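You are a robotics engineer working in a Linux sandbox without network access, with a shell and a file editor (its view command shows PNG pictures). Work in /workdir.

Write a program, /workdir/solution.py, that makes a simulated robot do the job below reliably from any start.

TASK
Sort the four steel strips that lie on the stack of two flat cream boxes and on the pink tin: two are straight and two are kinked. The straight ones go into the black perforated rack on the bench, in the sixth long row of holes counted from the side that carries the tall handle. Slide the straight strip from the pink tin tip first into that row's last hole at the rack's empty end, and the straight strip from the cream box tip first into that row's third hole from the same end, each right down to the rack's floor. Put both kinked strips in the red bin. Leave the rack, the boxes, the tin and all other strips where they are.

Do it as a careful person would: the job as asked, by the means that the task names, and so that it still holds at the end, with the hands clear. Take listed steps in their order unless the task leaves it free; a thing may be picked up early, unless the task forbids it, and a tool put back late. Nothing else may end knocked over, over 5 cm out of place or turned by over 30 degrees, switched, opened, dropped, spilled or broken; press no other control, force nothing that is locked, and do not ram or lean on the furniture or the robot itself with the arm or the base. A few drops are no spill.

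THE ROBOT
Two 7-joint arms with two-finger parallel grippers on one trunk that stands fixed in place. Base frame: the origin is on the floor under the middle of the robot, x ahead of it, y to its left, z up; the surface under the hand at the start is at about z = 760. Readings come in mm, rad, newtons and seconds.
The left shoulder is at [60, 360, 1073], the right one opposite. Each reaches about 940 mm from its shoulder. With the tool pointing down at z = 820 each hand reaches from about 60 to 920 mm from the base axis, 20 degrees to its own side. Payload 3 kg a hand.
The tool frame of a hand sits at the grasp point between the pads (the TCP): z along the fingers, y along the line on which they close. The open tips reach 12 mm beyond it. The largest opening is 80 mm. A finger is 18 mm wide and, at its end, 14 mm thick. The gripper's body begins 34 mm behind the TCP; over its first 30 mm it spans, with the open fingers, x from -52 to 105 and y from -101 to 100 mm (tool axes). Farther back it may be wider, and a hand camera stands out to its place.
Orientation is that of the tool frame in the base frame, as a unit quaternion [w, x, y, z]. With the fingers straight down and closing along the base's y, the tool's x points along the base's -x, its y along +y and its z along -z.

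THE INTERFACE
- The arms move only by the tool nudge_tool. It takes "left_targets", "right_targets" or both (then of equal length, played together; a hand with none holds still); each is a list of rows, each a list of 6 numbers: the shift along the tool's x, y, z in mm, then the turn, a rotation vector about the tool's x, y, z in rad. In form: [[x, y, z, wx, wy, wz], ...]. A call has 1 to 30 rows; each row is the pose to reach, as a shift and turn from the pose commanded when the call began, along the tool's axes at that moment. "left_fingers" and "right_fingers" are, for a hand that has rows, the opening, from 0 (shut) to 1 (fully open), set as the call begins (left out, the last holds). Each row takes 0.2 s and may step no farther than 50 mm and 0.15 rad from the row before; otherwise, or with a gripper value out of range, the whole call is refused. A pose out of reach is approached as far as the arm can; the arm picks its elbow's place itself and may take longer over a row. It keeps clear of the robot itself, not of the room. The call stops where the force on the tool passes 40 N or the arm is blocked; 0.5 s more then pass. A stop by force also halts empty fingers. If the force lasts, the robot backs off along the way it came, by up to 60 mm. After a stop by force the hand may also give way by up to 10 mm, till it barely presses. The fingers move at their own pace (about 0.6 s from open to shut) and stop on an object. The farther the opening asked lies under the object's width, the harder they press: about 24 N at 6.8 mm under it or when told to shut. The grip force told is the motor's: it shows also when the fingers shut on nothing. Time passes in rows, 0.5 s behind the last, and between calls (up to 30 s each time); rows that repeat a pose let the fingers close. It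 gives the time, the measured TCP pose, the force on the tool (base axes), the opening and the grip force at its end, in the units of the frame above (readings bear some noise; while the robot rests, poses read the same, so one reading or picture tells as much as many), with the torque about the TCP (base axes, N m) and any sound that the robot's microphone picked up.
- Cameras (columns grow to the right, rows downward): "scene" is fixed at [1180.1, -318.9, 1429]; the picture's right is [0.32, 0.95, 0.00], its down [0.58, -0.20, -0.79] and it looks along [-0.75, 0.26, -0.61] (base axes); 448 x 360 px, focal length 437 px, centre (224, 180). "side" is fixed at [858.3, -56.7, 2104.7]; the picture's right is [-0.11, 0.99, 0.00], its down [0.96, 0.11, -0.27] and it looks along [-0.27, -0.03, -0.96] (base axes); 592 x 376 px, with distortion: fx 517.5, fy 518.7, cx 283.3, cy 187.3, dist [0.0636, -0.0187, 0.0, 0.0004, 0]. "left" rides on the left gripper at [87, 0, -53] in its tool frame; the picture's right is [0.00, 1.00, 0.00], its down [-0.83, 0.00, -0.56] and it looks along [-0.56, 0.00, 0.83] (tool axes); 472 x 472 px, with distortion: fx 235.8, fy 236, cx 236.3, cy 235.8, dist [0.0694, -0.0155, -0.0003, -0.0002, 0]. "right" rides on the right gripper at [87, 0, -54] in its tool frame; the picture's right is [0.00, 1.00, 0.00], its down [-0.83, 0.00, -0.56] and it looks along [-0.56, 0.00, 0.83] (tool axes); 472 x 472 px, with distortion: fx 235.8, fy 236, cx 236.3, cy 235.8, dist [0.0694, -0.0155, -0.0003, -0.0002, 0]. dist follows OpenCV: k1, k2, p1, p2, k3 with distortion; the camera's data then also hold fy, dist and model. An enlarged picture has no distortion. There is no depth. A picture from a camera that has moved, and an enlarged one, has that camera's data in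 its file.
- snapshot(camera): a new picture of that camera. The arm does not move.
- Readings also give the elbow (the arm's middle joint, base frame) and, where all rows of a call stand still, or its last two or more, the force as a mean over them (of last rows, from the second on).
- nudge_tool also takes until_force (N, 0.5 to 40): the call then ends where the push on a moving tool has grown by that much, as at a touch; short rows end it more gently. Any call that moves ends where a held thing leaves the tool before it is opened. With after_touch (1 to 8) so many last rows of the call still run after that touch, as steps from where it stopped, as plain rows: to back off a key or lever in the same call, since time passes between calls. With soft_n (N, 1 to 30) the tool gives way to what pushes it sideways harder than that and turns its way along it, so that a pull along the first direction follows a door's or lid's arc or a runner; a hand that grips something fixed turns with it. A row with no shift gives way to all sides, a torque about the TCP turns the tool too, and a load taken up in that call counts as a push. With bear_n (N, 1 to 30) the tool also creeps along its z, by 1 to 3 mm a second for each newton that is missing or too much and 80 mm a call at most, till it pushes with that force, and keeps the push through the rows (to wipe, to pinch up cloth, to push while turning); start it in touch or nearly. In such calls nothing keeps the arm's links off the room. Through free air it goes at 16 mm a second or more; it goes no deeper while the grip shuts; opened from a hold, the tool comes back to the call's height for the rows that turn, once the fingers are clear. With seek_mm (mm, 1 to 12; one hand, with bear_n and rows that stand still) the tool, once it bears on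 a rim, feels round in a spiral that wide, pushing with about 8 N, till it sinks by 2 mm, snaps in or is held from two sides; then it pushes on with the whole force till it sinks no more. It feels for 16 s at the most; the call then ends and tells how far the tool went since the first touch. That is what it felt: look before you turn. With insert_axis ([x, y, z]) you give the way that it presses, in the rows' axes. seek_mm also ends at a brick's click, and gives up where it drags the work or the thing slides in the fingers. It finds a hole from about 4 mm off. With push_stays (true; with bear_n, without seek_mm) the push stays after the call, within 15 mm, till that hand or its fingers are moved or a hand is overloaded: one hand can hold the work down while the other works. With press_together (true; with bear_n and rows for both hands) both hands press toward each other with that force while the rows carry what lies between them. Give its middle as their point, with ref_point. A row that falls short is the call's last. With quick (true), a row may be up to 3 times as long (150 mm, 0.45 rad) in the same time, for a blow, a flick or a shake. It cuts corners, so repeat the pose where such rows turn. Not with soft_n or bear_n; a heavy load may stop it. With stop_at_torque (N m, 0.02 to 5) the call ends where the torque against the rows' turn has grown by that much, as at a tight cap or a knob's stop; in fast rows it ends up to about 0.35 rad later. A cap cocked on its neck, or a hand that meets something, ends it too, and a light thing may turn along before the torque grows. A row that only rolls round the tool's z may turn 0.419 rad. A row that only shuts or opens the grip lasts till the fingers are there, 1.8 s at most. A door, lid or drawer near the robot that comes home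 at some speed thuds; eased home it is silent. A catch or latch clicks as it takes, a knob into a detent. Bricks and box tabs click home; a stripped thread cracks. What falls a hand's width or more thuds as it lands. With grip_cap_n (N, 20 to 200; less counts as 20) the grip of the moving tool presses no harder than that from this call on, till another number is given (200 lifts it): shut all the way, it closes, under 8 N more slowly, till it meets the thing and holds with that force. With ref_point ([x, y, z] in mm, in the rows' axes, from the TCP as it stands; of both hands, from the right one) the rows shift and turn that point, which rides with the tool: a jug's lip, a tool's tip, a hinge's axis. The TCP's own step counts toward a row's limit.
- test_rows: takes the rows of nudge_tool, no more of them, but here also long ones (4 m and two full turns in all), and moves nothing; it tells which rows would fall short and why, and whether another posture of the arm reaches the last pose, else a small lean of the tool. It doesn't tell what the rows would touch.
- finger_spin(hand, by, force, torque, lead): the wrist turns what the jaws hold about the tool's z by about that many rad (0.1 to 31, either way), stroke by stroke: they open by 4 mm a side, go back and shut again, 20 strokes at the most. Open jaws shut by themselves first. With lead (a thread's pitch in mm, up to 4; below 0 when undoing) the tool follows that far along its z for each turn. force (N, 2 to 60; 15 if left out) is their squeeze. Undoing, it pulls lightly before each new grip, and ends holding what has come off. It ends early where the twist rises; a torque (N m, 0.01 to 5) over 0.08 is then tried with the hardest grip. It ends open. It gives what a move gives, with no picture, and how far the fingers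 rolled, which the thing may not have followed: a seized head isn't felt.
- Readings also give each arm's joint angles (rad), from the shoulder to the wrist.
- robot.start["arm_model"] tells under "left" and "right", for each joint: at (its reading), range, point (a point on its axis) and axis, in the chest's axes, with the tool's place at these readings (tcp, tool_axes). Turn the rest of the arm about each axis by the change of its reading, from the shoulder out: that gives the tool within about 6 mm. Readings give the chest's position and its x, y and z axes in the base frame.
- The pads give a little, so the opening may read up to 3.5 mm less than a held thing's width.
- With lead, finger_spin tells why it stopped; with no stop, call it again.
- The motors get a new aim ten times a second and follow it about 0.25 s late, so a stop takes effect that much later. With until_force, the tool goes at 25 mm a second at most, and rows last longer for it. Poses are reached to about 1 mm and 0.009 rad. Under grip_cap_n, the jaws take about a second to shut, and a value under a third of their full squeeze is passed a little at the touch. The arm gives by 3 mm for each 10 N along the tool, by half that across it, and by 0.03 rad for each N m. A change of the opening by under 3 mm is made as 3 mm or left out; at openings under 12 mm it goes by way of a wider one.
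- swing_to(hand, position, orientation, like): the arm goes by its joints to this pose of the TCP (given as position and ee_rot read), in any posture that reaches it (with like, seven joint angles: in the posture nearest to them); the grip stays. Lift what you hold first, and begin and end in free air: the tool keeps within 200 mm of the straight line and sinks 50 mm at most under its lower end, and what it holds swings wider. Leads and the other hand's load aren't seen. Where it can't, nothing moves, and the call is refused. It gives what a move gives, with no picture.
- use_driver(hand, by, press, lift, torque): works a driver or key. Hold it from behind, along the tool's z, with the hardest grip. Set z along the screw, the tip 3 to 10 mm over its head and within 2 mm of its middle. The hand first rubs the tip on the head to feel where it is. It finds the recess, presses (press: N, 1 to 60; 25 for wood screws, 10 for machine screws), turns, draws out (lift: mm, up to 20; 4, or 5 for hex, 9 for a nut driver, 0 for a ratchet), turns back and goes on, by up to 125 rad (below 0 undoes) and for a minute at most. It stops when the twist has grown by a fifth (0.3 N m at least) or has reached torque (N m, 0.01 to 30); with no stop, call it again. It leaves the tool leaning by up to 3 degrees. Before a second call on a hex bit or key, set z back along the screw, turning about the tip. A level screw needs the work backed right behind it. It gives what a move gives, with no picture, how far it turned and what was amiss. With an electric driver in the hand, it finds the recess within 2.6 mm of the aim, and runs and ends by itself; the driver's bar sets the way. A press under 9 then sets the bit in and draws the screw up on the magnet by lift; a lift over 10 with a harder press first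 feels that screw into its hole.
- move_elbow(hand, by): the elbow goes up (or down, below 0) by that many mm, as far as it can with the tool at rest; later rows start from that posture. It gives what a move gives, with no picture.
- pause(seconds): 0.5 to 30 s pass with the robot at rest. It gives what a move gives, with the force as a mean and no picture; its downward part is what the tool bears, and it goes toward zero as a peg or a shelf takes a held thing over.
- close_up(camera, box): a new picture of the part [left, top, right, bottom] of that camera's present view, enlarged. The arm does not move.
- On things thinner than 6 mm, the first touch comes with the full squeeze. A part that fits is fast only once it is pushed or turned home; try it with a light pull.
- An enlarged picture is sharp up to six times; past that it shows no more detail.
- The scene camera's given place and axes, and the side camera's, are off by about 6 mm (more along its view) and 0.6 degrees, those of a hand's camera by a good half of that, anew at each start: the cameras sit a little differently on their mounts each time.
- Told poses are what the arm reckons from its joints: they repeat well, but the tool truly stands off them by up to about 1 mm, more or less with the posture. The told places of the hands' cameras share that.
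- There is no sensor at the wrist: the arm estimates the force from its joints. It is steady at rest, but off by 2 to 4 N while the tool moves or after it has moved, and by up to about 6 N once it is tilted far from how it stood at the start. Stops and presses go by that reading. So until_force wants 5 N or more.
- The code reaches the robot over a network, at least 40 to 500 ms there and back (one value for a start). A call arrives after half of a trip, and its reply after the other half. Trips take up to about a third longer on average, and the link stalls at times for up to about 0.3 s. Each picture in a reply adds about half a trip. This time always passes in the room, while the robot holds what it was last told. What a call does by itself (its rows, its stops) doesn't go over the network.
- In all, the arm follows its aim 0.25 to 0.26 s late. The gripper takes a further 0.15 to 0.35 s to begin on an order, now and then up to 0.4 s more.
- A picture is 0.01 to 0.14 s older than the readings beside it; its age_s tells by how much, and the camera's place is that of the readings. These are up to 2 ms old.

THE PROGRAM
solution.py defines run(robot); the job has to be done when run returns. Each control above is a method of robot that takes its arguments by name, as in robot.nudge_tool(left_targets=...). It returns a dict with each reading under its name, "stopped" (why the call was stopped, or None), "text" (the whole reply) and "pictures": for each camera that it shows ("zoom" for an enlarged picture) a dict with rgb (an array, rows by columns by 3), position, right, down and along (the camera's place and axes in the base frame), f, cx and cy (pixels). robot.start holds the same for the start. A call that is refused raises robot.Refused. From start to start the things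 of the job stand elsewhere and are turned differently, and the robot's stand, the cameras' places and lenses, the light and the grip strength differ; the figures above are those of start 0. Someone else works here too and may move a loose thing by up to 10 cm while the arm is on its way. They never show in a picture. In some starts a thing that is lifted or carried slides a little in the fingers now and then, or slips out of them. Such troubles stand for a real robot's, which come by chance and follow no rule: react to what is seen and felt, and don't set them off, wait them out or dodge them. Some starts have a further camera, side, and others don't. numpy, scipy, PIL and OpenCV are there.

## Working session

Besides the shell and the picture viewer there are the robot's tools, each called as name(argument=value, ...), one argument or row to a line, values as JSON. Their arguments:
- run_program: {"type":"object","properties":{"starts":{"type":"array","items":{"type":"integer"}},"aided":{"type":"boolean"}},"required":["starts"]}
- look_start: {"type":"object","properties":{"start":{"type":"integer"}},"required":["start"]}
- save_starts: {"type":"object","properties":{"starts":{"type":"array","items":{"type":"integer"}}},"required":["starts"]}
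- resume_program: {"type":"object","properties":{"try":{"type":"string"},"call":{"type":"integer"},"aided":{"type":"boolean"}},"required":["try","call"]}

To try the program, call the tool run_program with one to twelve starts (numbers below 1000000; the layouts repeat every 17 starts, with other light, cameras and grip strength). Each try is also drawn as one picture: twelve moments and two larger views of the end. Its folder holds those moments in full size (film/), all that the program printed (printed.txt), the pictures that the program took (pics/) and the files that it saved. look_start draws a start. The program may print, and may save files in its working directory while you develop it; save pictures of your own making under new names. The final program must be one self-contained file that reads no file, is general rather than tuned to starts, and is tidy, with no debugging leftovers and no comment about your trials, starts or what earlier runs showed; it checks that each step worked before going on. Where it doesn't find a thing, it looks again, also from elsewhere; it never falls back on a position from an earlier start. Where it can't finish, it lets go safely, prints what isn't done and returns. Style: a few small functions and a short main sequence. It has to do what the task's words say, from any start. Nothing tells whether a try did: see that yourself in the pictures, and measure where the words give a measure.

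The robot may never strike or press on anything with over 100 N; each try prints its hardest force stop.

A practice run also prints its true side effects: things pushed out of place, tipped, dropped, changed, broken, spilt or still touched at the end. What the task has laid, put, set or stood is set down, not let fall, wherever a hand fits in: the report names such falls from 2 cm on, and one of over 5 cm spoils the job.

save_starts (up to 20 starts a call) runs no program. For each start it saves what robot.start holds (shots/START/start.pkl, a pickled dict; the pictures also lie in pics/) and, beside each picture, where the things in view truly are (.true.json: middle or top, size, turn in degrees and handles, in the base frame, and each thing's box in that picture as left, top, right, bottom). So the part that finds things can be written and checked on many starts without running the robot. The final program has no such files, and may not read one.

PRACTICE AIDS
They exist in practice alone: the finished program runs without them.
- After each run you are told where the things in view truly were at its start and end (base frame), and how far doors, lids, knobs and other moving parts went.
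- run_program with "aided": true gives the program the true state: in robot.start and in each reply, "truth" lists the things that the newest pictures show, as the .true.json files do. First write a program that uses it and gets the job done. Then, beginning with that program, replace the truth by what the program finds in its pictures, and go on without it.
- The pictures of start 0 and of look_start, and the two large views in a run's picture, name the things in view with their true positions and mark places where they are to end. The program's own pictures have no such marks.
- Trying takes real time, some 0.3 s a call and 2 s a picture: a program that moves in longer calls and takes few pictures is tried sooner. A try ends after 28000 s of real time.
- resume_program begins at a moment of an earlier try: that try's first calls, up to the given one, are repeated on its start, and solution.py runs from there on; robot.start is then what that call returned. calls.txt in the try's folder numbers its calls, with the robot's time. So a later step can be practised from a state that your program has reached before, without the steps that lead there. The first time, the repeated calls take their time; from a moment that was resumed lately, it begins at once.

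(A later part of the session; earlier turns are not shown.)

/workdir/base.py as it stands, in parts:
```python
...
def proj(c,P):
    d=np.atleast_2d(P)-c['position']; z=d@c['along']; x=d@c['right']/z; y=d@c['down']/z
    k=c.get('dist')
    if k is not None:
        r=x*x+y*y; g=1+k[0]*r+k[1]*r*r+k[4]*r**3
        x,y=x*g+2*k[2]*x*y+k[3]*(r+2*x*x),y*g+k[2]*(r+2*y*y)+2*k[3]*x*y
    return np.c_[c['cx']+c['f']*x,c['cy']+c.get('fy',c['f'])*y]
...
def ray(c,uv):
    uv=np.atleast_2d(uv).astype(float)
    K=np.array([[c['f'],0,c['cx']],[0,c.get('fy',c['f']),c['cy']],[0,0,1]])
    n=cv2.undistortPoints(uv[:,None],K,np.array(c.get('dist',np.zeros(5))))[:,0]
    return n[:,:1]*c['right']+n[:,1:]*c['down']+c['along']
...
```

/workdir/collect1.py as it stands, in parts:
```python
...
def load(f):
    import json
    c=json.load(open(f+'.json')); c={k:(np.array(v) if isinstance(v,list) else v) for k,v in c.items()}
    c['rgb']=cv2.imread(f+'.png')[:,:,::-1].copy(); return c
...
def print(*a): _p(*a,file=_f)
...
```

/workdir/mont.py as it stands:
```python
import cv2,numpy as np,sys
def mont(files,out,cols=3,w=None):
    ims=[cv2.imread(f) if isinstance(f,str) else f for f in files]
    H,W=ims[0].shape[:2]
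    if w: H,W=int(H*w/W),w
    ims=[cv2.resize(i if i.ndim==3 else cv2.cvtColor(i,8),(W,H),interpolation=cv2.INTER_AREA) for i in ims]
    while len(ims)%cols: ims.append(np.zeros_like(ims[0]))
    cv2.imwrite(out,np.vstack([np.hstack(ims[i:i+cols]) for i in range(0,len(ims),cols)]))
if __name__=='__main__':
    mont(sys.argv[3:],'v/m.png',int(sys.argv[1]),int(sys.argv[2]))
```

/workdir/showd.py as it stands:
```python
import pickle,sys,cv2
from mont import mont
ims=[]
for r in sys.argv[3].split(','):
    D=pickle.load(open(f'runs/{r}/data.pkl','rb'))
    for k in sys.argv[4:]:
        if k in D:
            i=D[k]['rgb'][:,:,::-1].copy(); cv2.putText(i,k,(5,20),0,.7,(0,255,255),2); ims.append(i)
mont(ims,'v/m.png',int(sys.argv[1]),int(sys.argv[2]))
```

```bash
cd /workdir && python3 showd.py 4 400 009_start6 over obox otin fingz pre48 lift48 rack48 hov48 tip48 in48 out48 rack46 hov46 tip46 in46 out46; cut -c1-200 runs/009_start6/log.txt | sed -n 9,42p
```

```text
move right t 21.6 err [ 0.6 -0.8  0.3] [ 0. -0. -0.] None [0.648, 0.079, -0.003, 2.286, -1.283, 0.436, -1.388] [-0.3, 0.5, -1.6] 3.4 []
swing right t 25.6 err [ 0.2  0.  -0.5] [-0. -0. -0.] None [0.396, 0.618, 0.031, 1.527, 0.033, 0.508, -0.096] [-1.0, -0.2, 0.2] 3.4 []
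swing right t 27.3 err [-0.4  0.2 -0.1] [ 0.  0. -0.] None [0.45, 0.654, -0.01, 1.576, 0.374, 0.103, -0.4] [-0.5, 0.1, -0.9] 3.4 []
move right t 28.8 err [0.4 0.4 0.3] [-0. -0.  0.] None [0.38, 0.766, 0.087, 1.569, 0.382, -0.019, -0.456] [-0.1, -0.6, -0.6] 3.4 []
move right t 29.9 err [ 0.3 -1.1 -0.4] [0. 0. 0.] None [0.38, 0.792, 0.089, 1.564, 0.38, -0.031, -0.457] [0.2, -0.6, -1.4] 3.4 []
move right t 31.0 err [-0.7  0.8  0. ] [-0.  0. -0.] None [0.374, 0.791, 0.099, 1.566, 0.377, -0.033, -0.464] [1.0, 0.3, -1.5] 3.4 []
move right t 34.0 err [ 0.1 -0.2  0. ] [ 0.  0. -0.] None [0.351, 0.876, 0.133, 1.536, 0.367, -0.091, -0.476] [0.8, -0.6, 0.6] 3.4 []
move right t 37.1 err [ 0.5 -0.4  6.2] [-0. -0.  0.] stopped in row 12 (right hand): the force on the tool changed by as much as was asked; the commanded pose now lies on the row's line, as far along 
move right t 39.1 err [0. 0. 0.] [0. 0. 0.] None [0.337, 0.892, 0.15, 1.532, 0.361, -0.105, -0.48] [1.3, 0.2, 0.2] 16.3 []
move right t 40.5 err [-0.2  0.8  0.3] [0. 0. 0.] None [0.305, 0.895, 0.171, 1.527, 0.351, -0.099, -0.494] [0.6, 0.3, -0.5] 16.3 []
move right t 41.6 err [-0.5  0.3 -0.9] [ 0. -0. -0.] None [0.232, 0.705, 0.243, 1.772, 0.358, -0.154, -0.513] [-0.2, 0.0, -1.0] 16.3 []
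move right t 43.1 err [ 0.  -0.9  1.4] [-0.  0.  0.] None [0.307, 0.546, 0.141, 1.787, 0.363, -0.009, -0.454] [0.2, 1.7, -1.4] 16.3 []
swing right t 45.9 err [0.1 0.2 0.6] [-0.  0.  0.] None [1.107, 0.541, -0.014, 1.703, -1.009, 0.796, -1.339] [1.0, 0.2, -1.5] 16.3 []
move right t 47.1 err [-0.9 -0.4 -0.2] [ 0.  0. -0.] None [1.14, 0.637, -0.031, 1.726, -1.098, 0.738, -1.189] [0.1, 0.8, -1.1] 40.5 []
move right t 48.6 err [ 0.3  0.2 -0.6] [ 0. -0. -0.] None [1.14, 0.693, -0.038, 1.705, -1.121, 0.712, -1.157] [0.3, -0.3, -0.2] 24.5 []
move right t 50.9 err [-0.2 -0.5  0.5] [0. 0. 0.] None [1.147, 0.689, -0.044, 1.71, -1.129, 0.716, -1.133] [-0.2, -0.7, -2.5] 3.4 []
move right t 52.2 err [0.8 0.5 0.1] [-0. -0. -0.] None [1.131, 0.639, -0.023, 1.719, -1.093, 0.74, -1.203] [1.3, -0.3, -1.7] 3.4 []
move right t 54.1 err [-0.9  0.   0.3] [-0.  0.  0.] None [1.087, 0.511, 0.016, 1.702, -0.998, 0.826, -1.368] [-0.6, 1.1, -2.3] 3.4 []
swing right t 57.5 err [0.1 0.  0. ] [-0. -0. -0.] None [0.414, 0.618, 0.01, 1.527, 0.063, 0.51, -0.119] [0.2, 1.4, -1.7] 3.4 []
swing right t 59.2 err [ 0.1 -0.2 -0.6] [-0.  0.  0.] None [0.463, 0.691, -0.003, 1.527, 0.229, 0.108, -0.244] [-0.5, -0.3, -0.5] 3.4 []
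move right t 60.7 err [0.1 0.1 1.4] [ 0. -0. -0.] None [0.435, 0.798, 0.04, 1.524, 0.227, -0.003, -0.269] [0.7, -0.3, 0.0] 3.4 []
move right t 61.6 err [-0.5  0.3 -0.3] [-0.  0.  0.] None [0.426, 0.826, 0.051, 1.517, 0.227, -0.016, -0.272] [0.9, -1.4, -1.4] 3.4 []
move right t 62.4 err [ 0.5 -0.1 -0.4] [-0.  0. -0.] None [0.426, 0.827, 0.051, 1.511, 0.225, -0.012, -0.272] [-0.4, -0.7, -1.4] 3.4 []
move right t 65.4 err [-0.2 -0.  -0.1] [ 0. -0.  0.] None [0.424, 0.911, 0.059, 1.487, 0.222, -0.082, -0.272] [0.4, 0.0, -0.5] 3.4 []
move right t 68.8 err [0.2 0.2 5.2] [ 0. -0. -0.] stopped in row 12 (right hand): the force on the tool changed by as much as was asked; the commanded pose now lies on the row's line, as far along as 
move right t 71.0 err [0.  0.  0.1] [0. 0. 0.] None [0.408, 0.927, 0.077, 1.478, 0.211, -0.087, -0.283] [-0.1, -1.1, -1.3] 16.3 []
move right t 72.4 err [-0.9 -0.1 -0.6] [0. 0. 0.] None [0.374, 0.927, 0.103, 1.48, 0.201, -0.087, -0.298] [-1.7, 1.8, 0.5] 16.0 []
move right t 73.5 err [ 1.1 -0.3 -0.5] [ 0. -0.  0.] None [0.328, 0.731, 0.145, 1.733, 0.204, -0.143, -0.311] [0.6, 0.4, -1.9] 16.3 []
move right t 75.0 err [-0.5  0.   0.3] [-0.  0. -0.] None [0.368, 0.578, 0.091, 1.751, 0.208, -0.007, -0.278] [1.0, 0.2, -0.6] 16.3 []
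swing right t 77.4 err [-0.1 -0.4 -0.3] [-0.  0.  0.] None [0.843, 0.319, 0.017, 1.909, 0.119, 1.007, 0.796] [0.7, 1.9, 0.1] 16.3 []
move right t 78.9 err [ 0.5  0.2 -0. ] [ 0.  0. -0.] None [0.838, 0.405, 0.026, 1.937, 0.124, 0.899, 0.773] [0.1, -0.6, 0.5] 79.9 []
move right t 80.8 err [-0.1  0.5  0.5] [ 0. -0.  0.] None [0.838, 0.482, 0.03, 1.948, 0.124, 0.808, 0.773] [-0.4, 1.0, 0.5] 59.8 []
move right t 83.1 err [ 0.1 -0.7  0.2] [ 0. -0.  0.] None [0.836, 0.48, 0.03, 1.951, 0.126, 0.806, 0.771] [-0.4, 0.8, 0.3] 16.0 []
move right t 85.1 err [-0.3  0.1 -0.1] [-0.  0. -0.] None [0.831, 0.431, 0.033, 1.946, 0.127, 0.86, 0.773] [-1.1, -0.8, -1.3] 3.1 []
```

View /workdir/v/m.png

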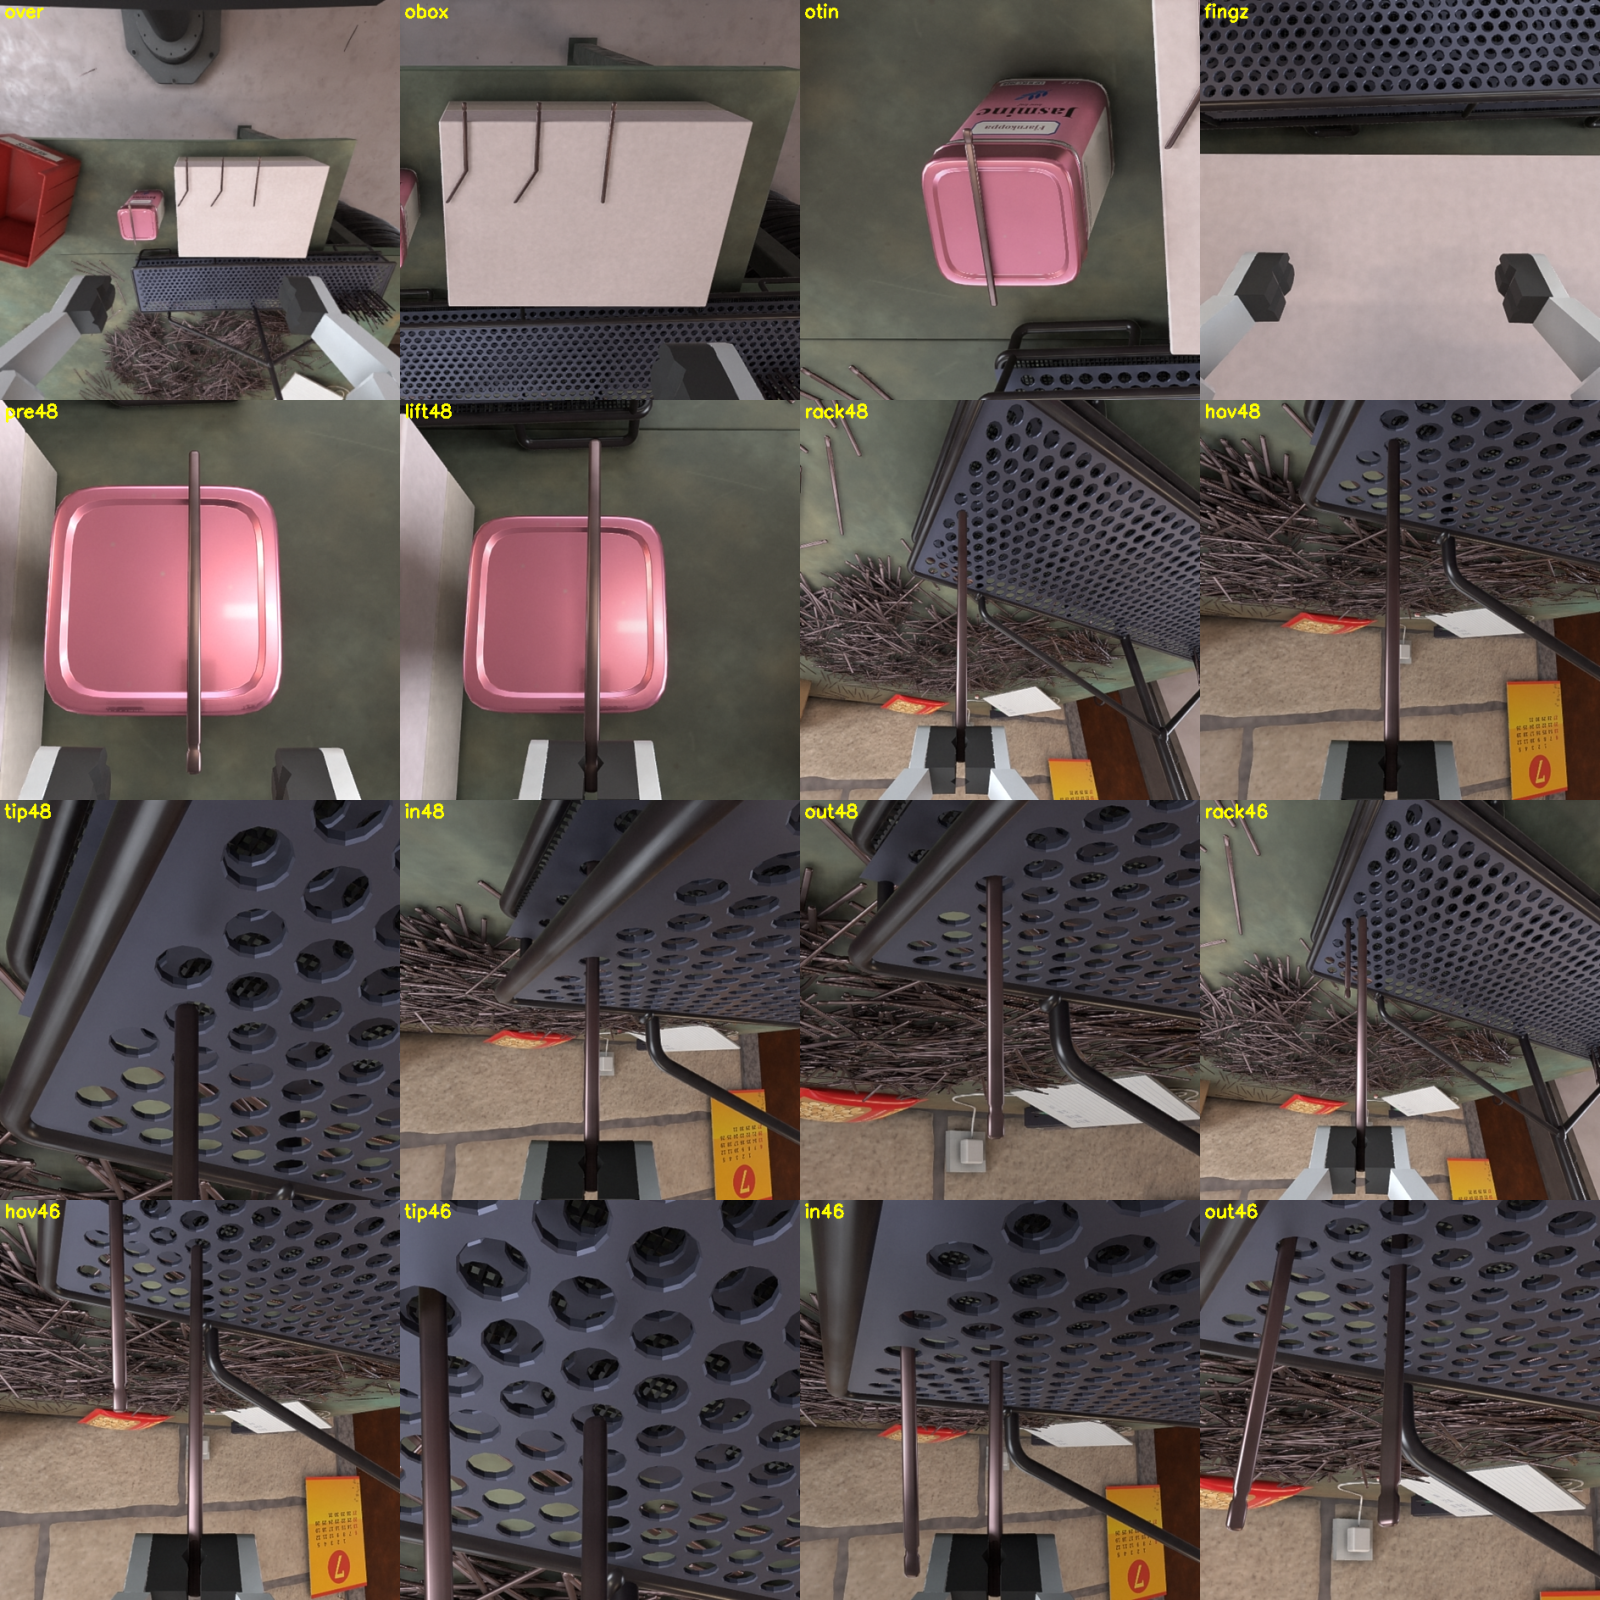

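```bash
cd /workdir && cat > t4.py <<'E'
import pickle,numpy as np
D=pickle.load(open('runs/009_start6/data.pkl','rb'))
print(set(t['name'] for t in D['T0']))
for t in D['T0']:
    if 'rack' in t['name'] or 'tin' in t['name'] or 'bin' in t['name']: print(t)
for k,d in D.items():
    if k=='T0': continue
    print(k,[(t['centre'],t.get('yaw')) for t in d['truth'] if 'rack' in t['name'] and 'hole' not in t['name']])
E
python3 t4.py
```

```text
{'perforated coating rack', 'kinked reject strip', 'lid', 'rack hole 48 in row 6', 'tea tin', 'flat packing box', 'rack hole 46 in row 6', 'steel strip', 'red reject bin'}
{'name': 'rack hole 48 in row 6', 'top': [817.0, -29.0, 790.0], 'size': [9.0, 9.0], 'yaw': -88.0}
{'name': 'rack hole 46 in row 6', 'top': [816.0, -3.0, 790.0], 'size': [9.0, 9.0], 'yaw': -88.0}
{'name': 'red reject bin', 'centre': [535.0, -262.0, 822.0], 'size': [150.0, 235.0, 125.0], 'yaw': -115.0, 'tilt': 0, 'foot_top_z': [760.0, 885.0], 'handles': [[431.0, -214.0, 825.0]]}
{'name': 'perforated coating rack', 'centre': [796.0, 284.0, 1189.0], 'size': [666.0, 182.0, 859.0], 'yaw': -88.0, 'tilt': 0, 'foot_top_z': [759.0, 1618.0], 'handles': [[871.0, 287.0, 1060.0]]}
{'name': 'tea tin', 'centre': [570.0, 0.0, 816.0], 'size': [74.0, 74.0, 113.0], 'yaw': -90.0, 'tilt': 0, 'foot_top_z': [760.0, 873.0]}
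over []
obox []
otin []
fingz [([796.0, 284.0, 1189.0], -88.0)]
pre48 []
lift48 []
rack48 []
hov48 []
tip48 []
in48 []
out48 []
pre46 [([796.0, 284.0, 1189.0], -88.0)]
lift46 [([796.0, 284.0, 1189.0], -88.0)]
rack46 []
hov46 []
tip46 []
in46 []
out46 []
prek0 [([794.0, 283.0, 1189.0], -88.0)]
bin0 []
above0 []
after0 []
prek1 [([794.0, 283.0, 1189.0], -88.0)]
bin1 []
above1 []
after1 []
```

View /workdir/runs/009_start6/film.png

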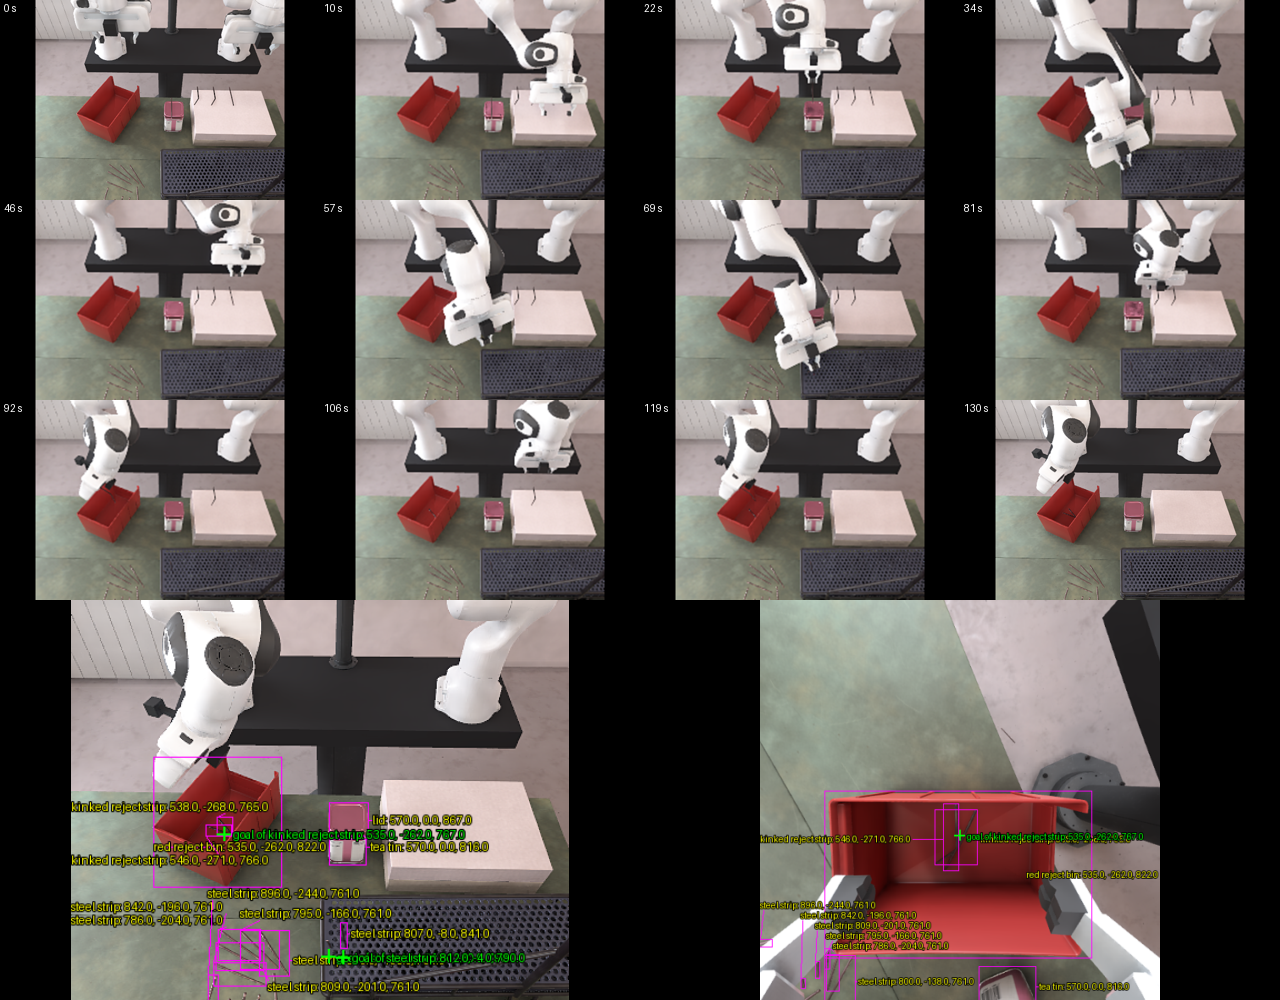

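```bash
cd /workdir && python3 showd.py 4 400 009_start2,009_start3,009_start4,009_start7,009_start9,009_start10 over fingz
```

```text
(no output)
```

View /workdir/v/m.png

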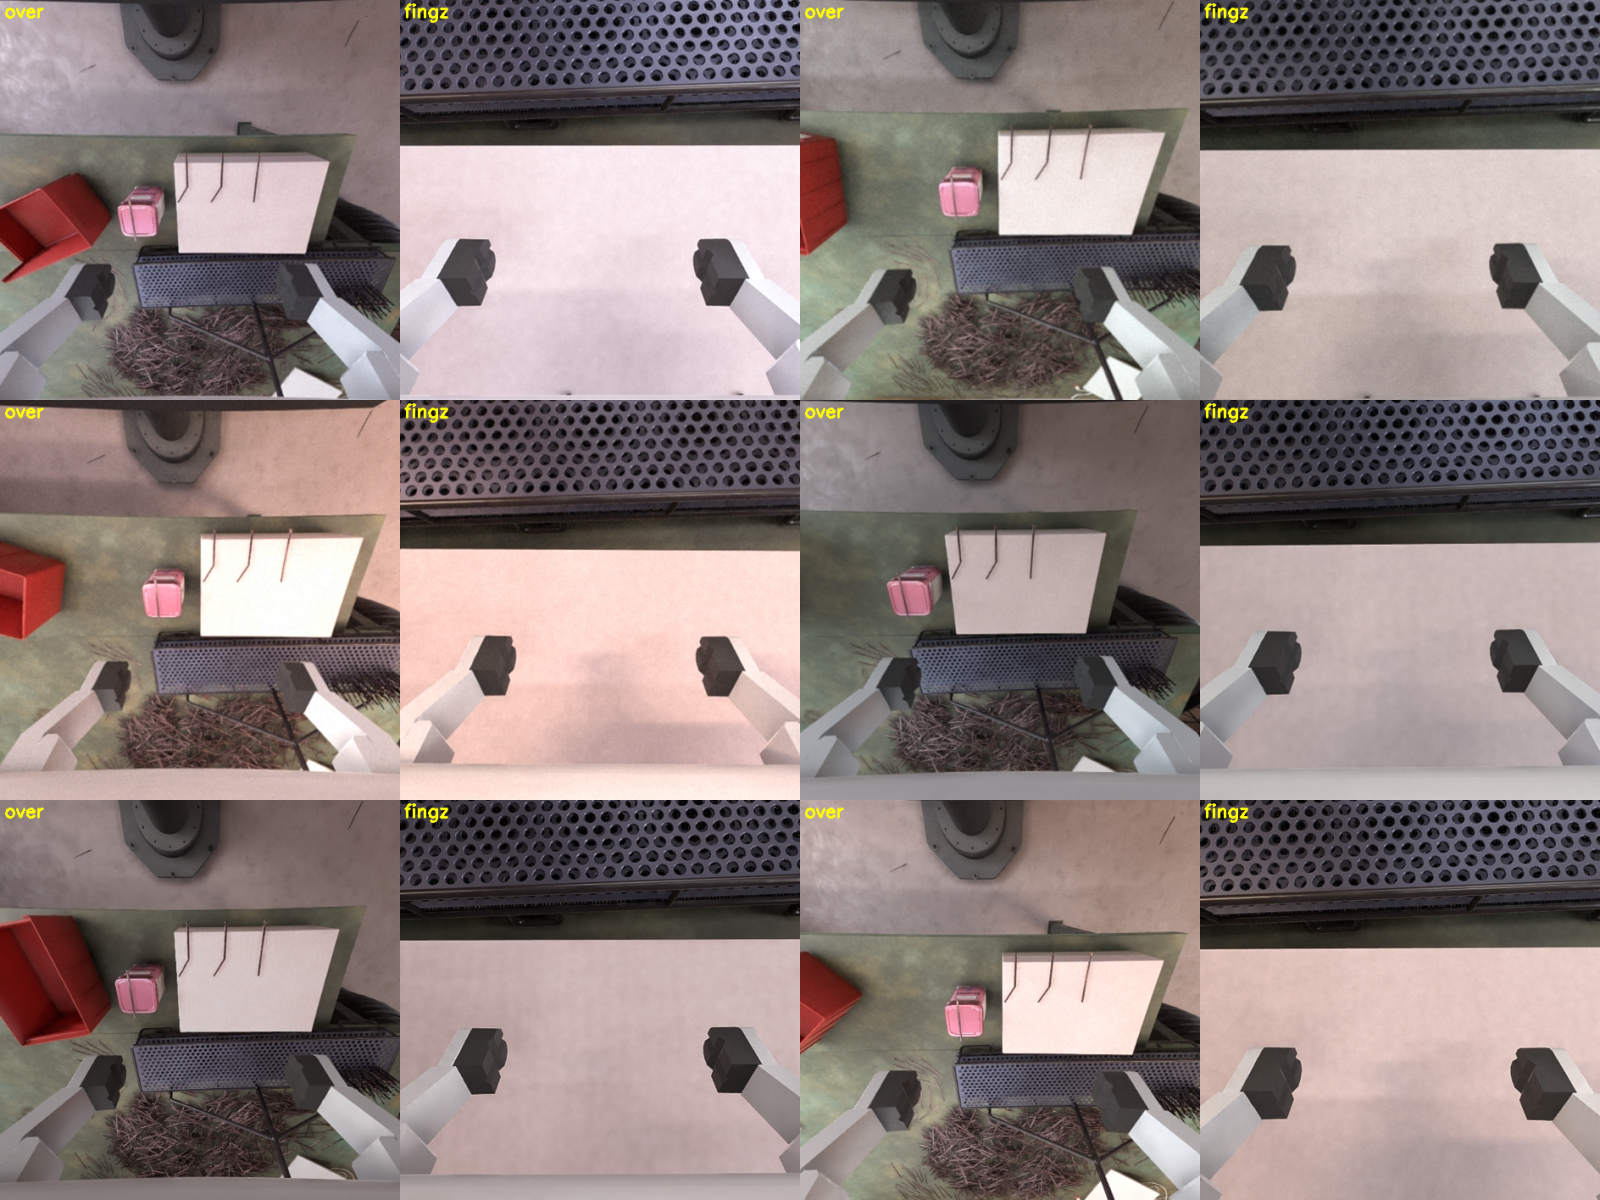

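```bash
cd /workdir && cat > dev.py <<'E'
import pickle,glob,numpy as np,cv2
from scipy.spatial.transform import Rotation as Rot
from mont import mont
np.set_printoptions(precision=2,suppress=True,linewidth=200)
S=[2,3,4,6,7,9,10]
DS={s:pickle.load(open(f'runs/009_start{s}/data.pkl','rb')) for s in S}
def tr(T,name,p=None):
    c=[t for t in T if t['name'].startswith(name)]
    if p is None: return c[0] if c else None
    return min(c,key=lambda t:np.linalg.norm(np.array(t['centre'])-p)) if c else None
def boxof(D): return np.array(tr(D['T0'],'flat packing',[500,200,900])['centre'])
def u8(a):
    a=np.nan_to_num(np.asarray(a,float)); return ((a-a.min())/(np.ptp(a)+1e-9)*255).astype(np.uint8)
def bgr(a): return np.ascontiguousarray(np.clip(np.nan_to_num(a),0,255).astype(np.uint8)[:,:,::-1])
E
cat > t5.py <<'E'
from dev import *
from base import proj,ray,onz
from scipy import ndimage as ni
def pads(c):
    g=c['rgb'].astype(np.float32).mean(2)
    mid=proj(c,c['p'])[0].astype(int)
    ref=np.median(g[mid[1]-40:mid[1]+40,mid[0]-60:mid[0]+60])
    m=ni.binary_opening(g<.55*ref,iterations=3)
    n,lab,st,cen=cv2.connectedComponentsWithStats(m.astype(np.uint8))
    out=[]
    for y in(-45,45):
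        uv=proj(c,c['p']+c['R']@[0,y,0])[0]
        i=1+np.argmin(np.linalg.norm(cen[1:]-uv,axis=1)+1000*(st[1:,4]<500)); out.append(cen[i])
    return ray(c,np.array(out))@c['R']
def cam(c,ref):
    d=pads(c); 
    # eye + t*d = pad
    A=np.zeros((6,5)); A[:3,:3]=A[3:,:3]=np.eye(3); A[:3,3]=d[0]; A[3:,4]=d[1]
    b=np.r_[ref[0],-ref[1],ref[2],ref]
    x,res,*_=np.linalg.lstsq(A,b,rcond=None)
    return x[:3]-c['R'].T@(c['position']-c['p']),np.sqrt(res)
if __name__=='__main__':
  ims=[]
  for s,D in DS.items():
    sh,res=cam(D['fingz'],[0,45,0]); print(s,sh,res,D['fingz']['w'])
    c=dict(D['rack48']); c['position']=c['position']+c['R']@sh
    h=np.array(tr(D['T0'],'rack hole 48')['top'])
    X,Y=np.mgrid[-100:100:.4,-50:150:.4]
    uv=proj(c,np.c_[X.ravel()+h[0],Y.ravel()+h[1],0*X.ravel()+832]).reshape(*X.shape,2).astype(np.float32)
    im=cv2.remap(c['rgb'],uv,None,1); im=bgr(im*2.); cv2.circle(im,(125,250),11,(0,255,0)); ims.append(im)
  mont(ims[:6],'v/m.png',3)
E
python3 t5.py
```

```text
2 [-2.57  1.66  0.77] [0.12] 79.9
3 [0.82 2.58 1.88] [0.58] 80.1
4 [ 5.24 -1.32 -6.45] [0.27] 80.0
6 [0.33 0.99 5.36] [0.4] 79.9
7 [-1.75  0.85 -4.34] [0.29] 80.0
9 [-5.29 -2.99 -1.72] [0.17] 80.0
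10 [-5.34 -3.24  6.8 ] [0.09] 80.1
```

View /workdir/v/m.png

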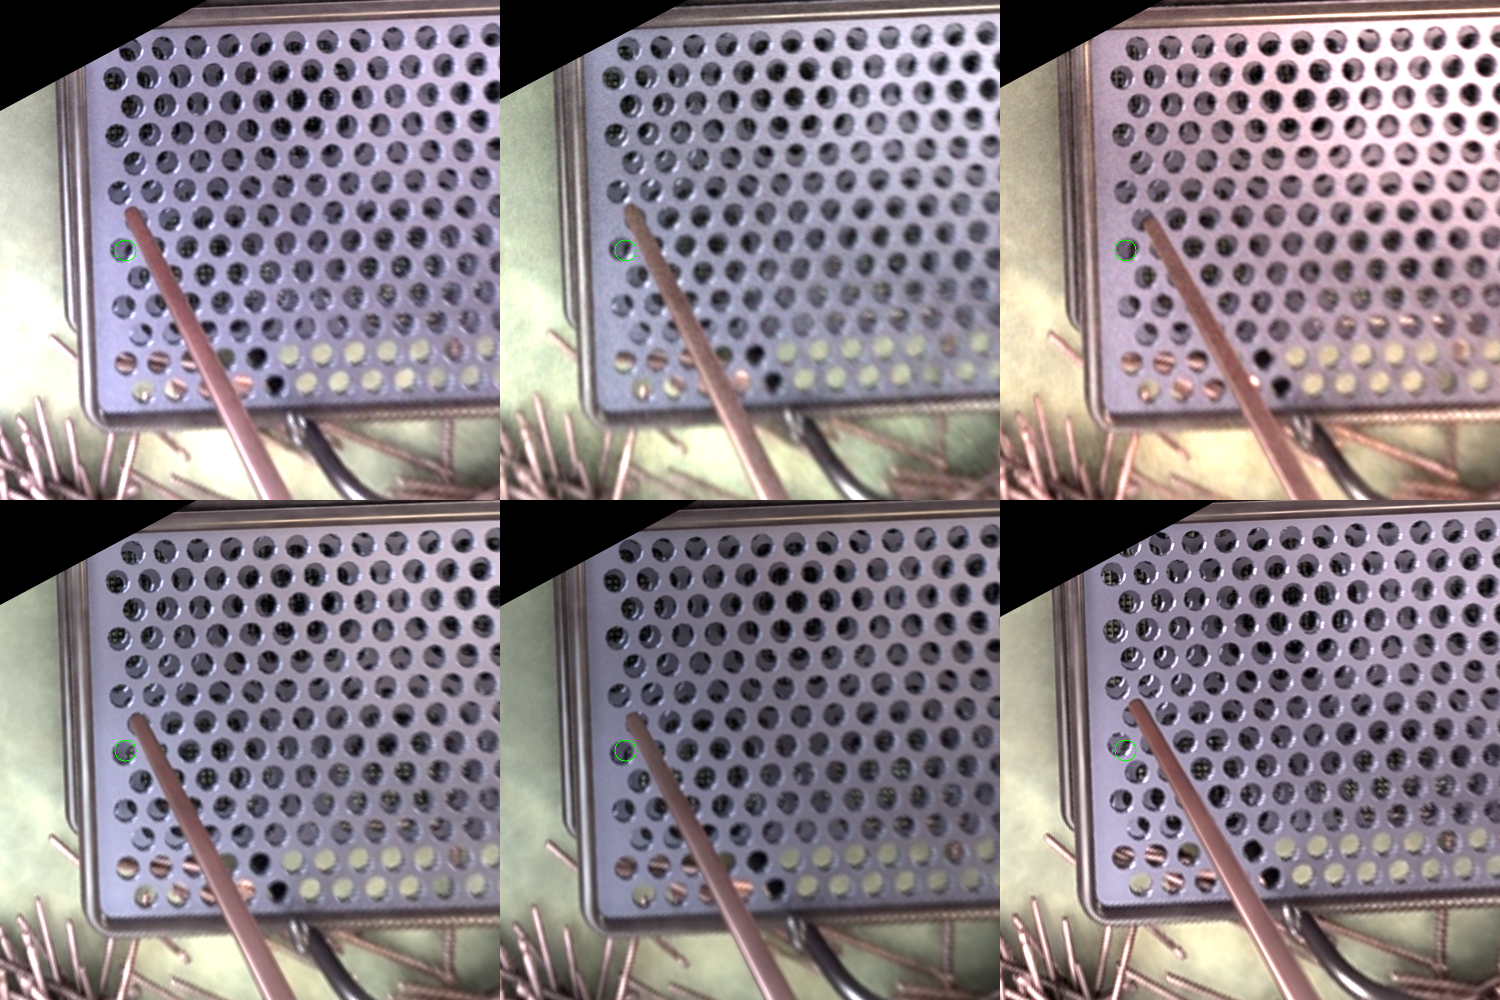

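```bash
cd /workdir && cat > vis0.py <<'E'
import numpy as np, cv2
from scipy import ndimage
from scipy.optimize import least_squares, minimize
from scipy.spatial.transform import Rotation
def unit(v): return np.asarray(v,float)/np.linalg.norm(v)
class View:
    def __init__(self, picture, shift=0):
        self.rgb = picture['rgb'].astype(np.float32)
        self.eye = np.array(picture['position']) + shift
        f, cx, cy = picture['f'], picture['cx'], picture['cy']
        self.matrix = np.array([[f,0,cx],[0,f,cy],[0,0,1]]) @ [picture[k] for k in ('right','down','along')]
    def pixels(self, points):
        q = (points - self.eye) @ self.matrix.T
        return (q[..., :2] / np.maximum(q[..., 2:], 1)).astype(np.float32)
    def colours(self, grid):
        return cv2.remap(self.rgb, self.pixels(grid), None, cv2.INTER_LINEAR, borderMode=cv2.BORDER_REPLICATE)
E
cat >> dev.py <<'E'
from vis0 import View,unit
import t5x
SH={s:t5x.cam(DS[s]['fingz'],[0,45,0])[0] for s in S}
def V(s,k,cls=None):
    c=dict(DS[s][k])
    if c.get('dist') is not None:
        K=np.array([[c['f'],0,c['cx']],[0,c['f'],c['cy']],[0,0,1]])
        c['rgb']=cv2.undistort(c['rgb'],K,np.array(c['dist']))
    v=(cls or View)(c,c['R']@SH[s]); v.p,v.R,v.w,v.truth=c['p'],c['R'],c['w'],c['truth']; return v
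E
sed -n '/^from base/,/^if __name/p' t5.py | head -n -1 | sed '1i import numpy as np,cv2' > t5x.py
cat > t6.py <<'E'
from dev import *
import sys
def guess(s,k):
    v=V(s,k); b=boxof(DS[s])
    if k.startswith('pre'):
        c=b+{'pre48':[7,-240,45],'pre46':[-76,15,25],'prek0':[-76,-124.5,25],'prek1':[-76,-54.5,25]}[k]
        return v,c-[52,0,0],c+[52,0,0]
    h=np.array([-5,0,3.5 if '48' in k else 1]); a=np.radians(43)
    return v,v.p+v.R@h,v.p+v.R@(h+104*np.array([np.cos(a),0,np.sin(a)]))
if __name__=='__main__':
  ims=[]
  for s in S:
    for k in sys.argv[1:]:
        v,h,t=guess(s,k); u=unit(t-h); w=unit(np.cross(u,v.eye-h))
        A,B=np.meshgrid(np.arange(-12,120,.25),np.arange(-8,8,.25))
        c=v.colours(h+A[...,None]*u+B[...,None]*w)
        im=bgr(255*(c/255)**.6); im[:4,48]=im[:4,48+416]=(0,255,0); im[-1]=255; ims.append(im)
  mont(ims,'v/m.png',3)
E
python3 t6.py pre48 pre46 prek0 lift48 hov48 tip48 lift46 hov46 tip46
```

```text
(no output)
```

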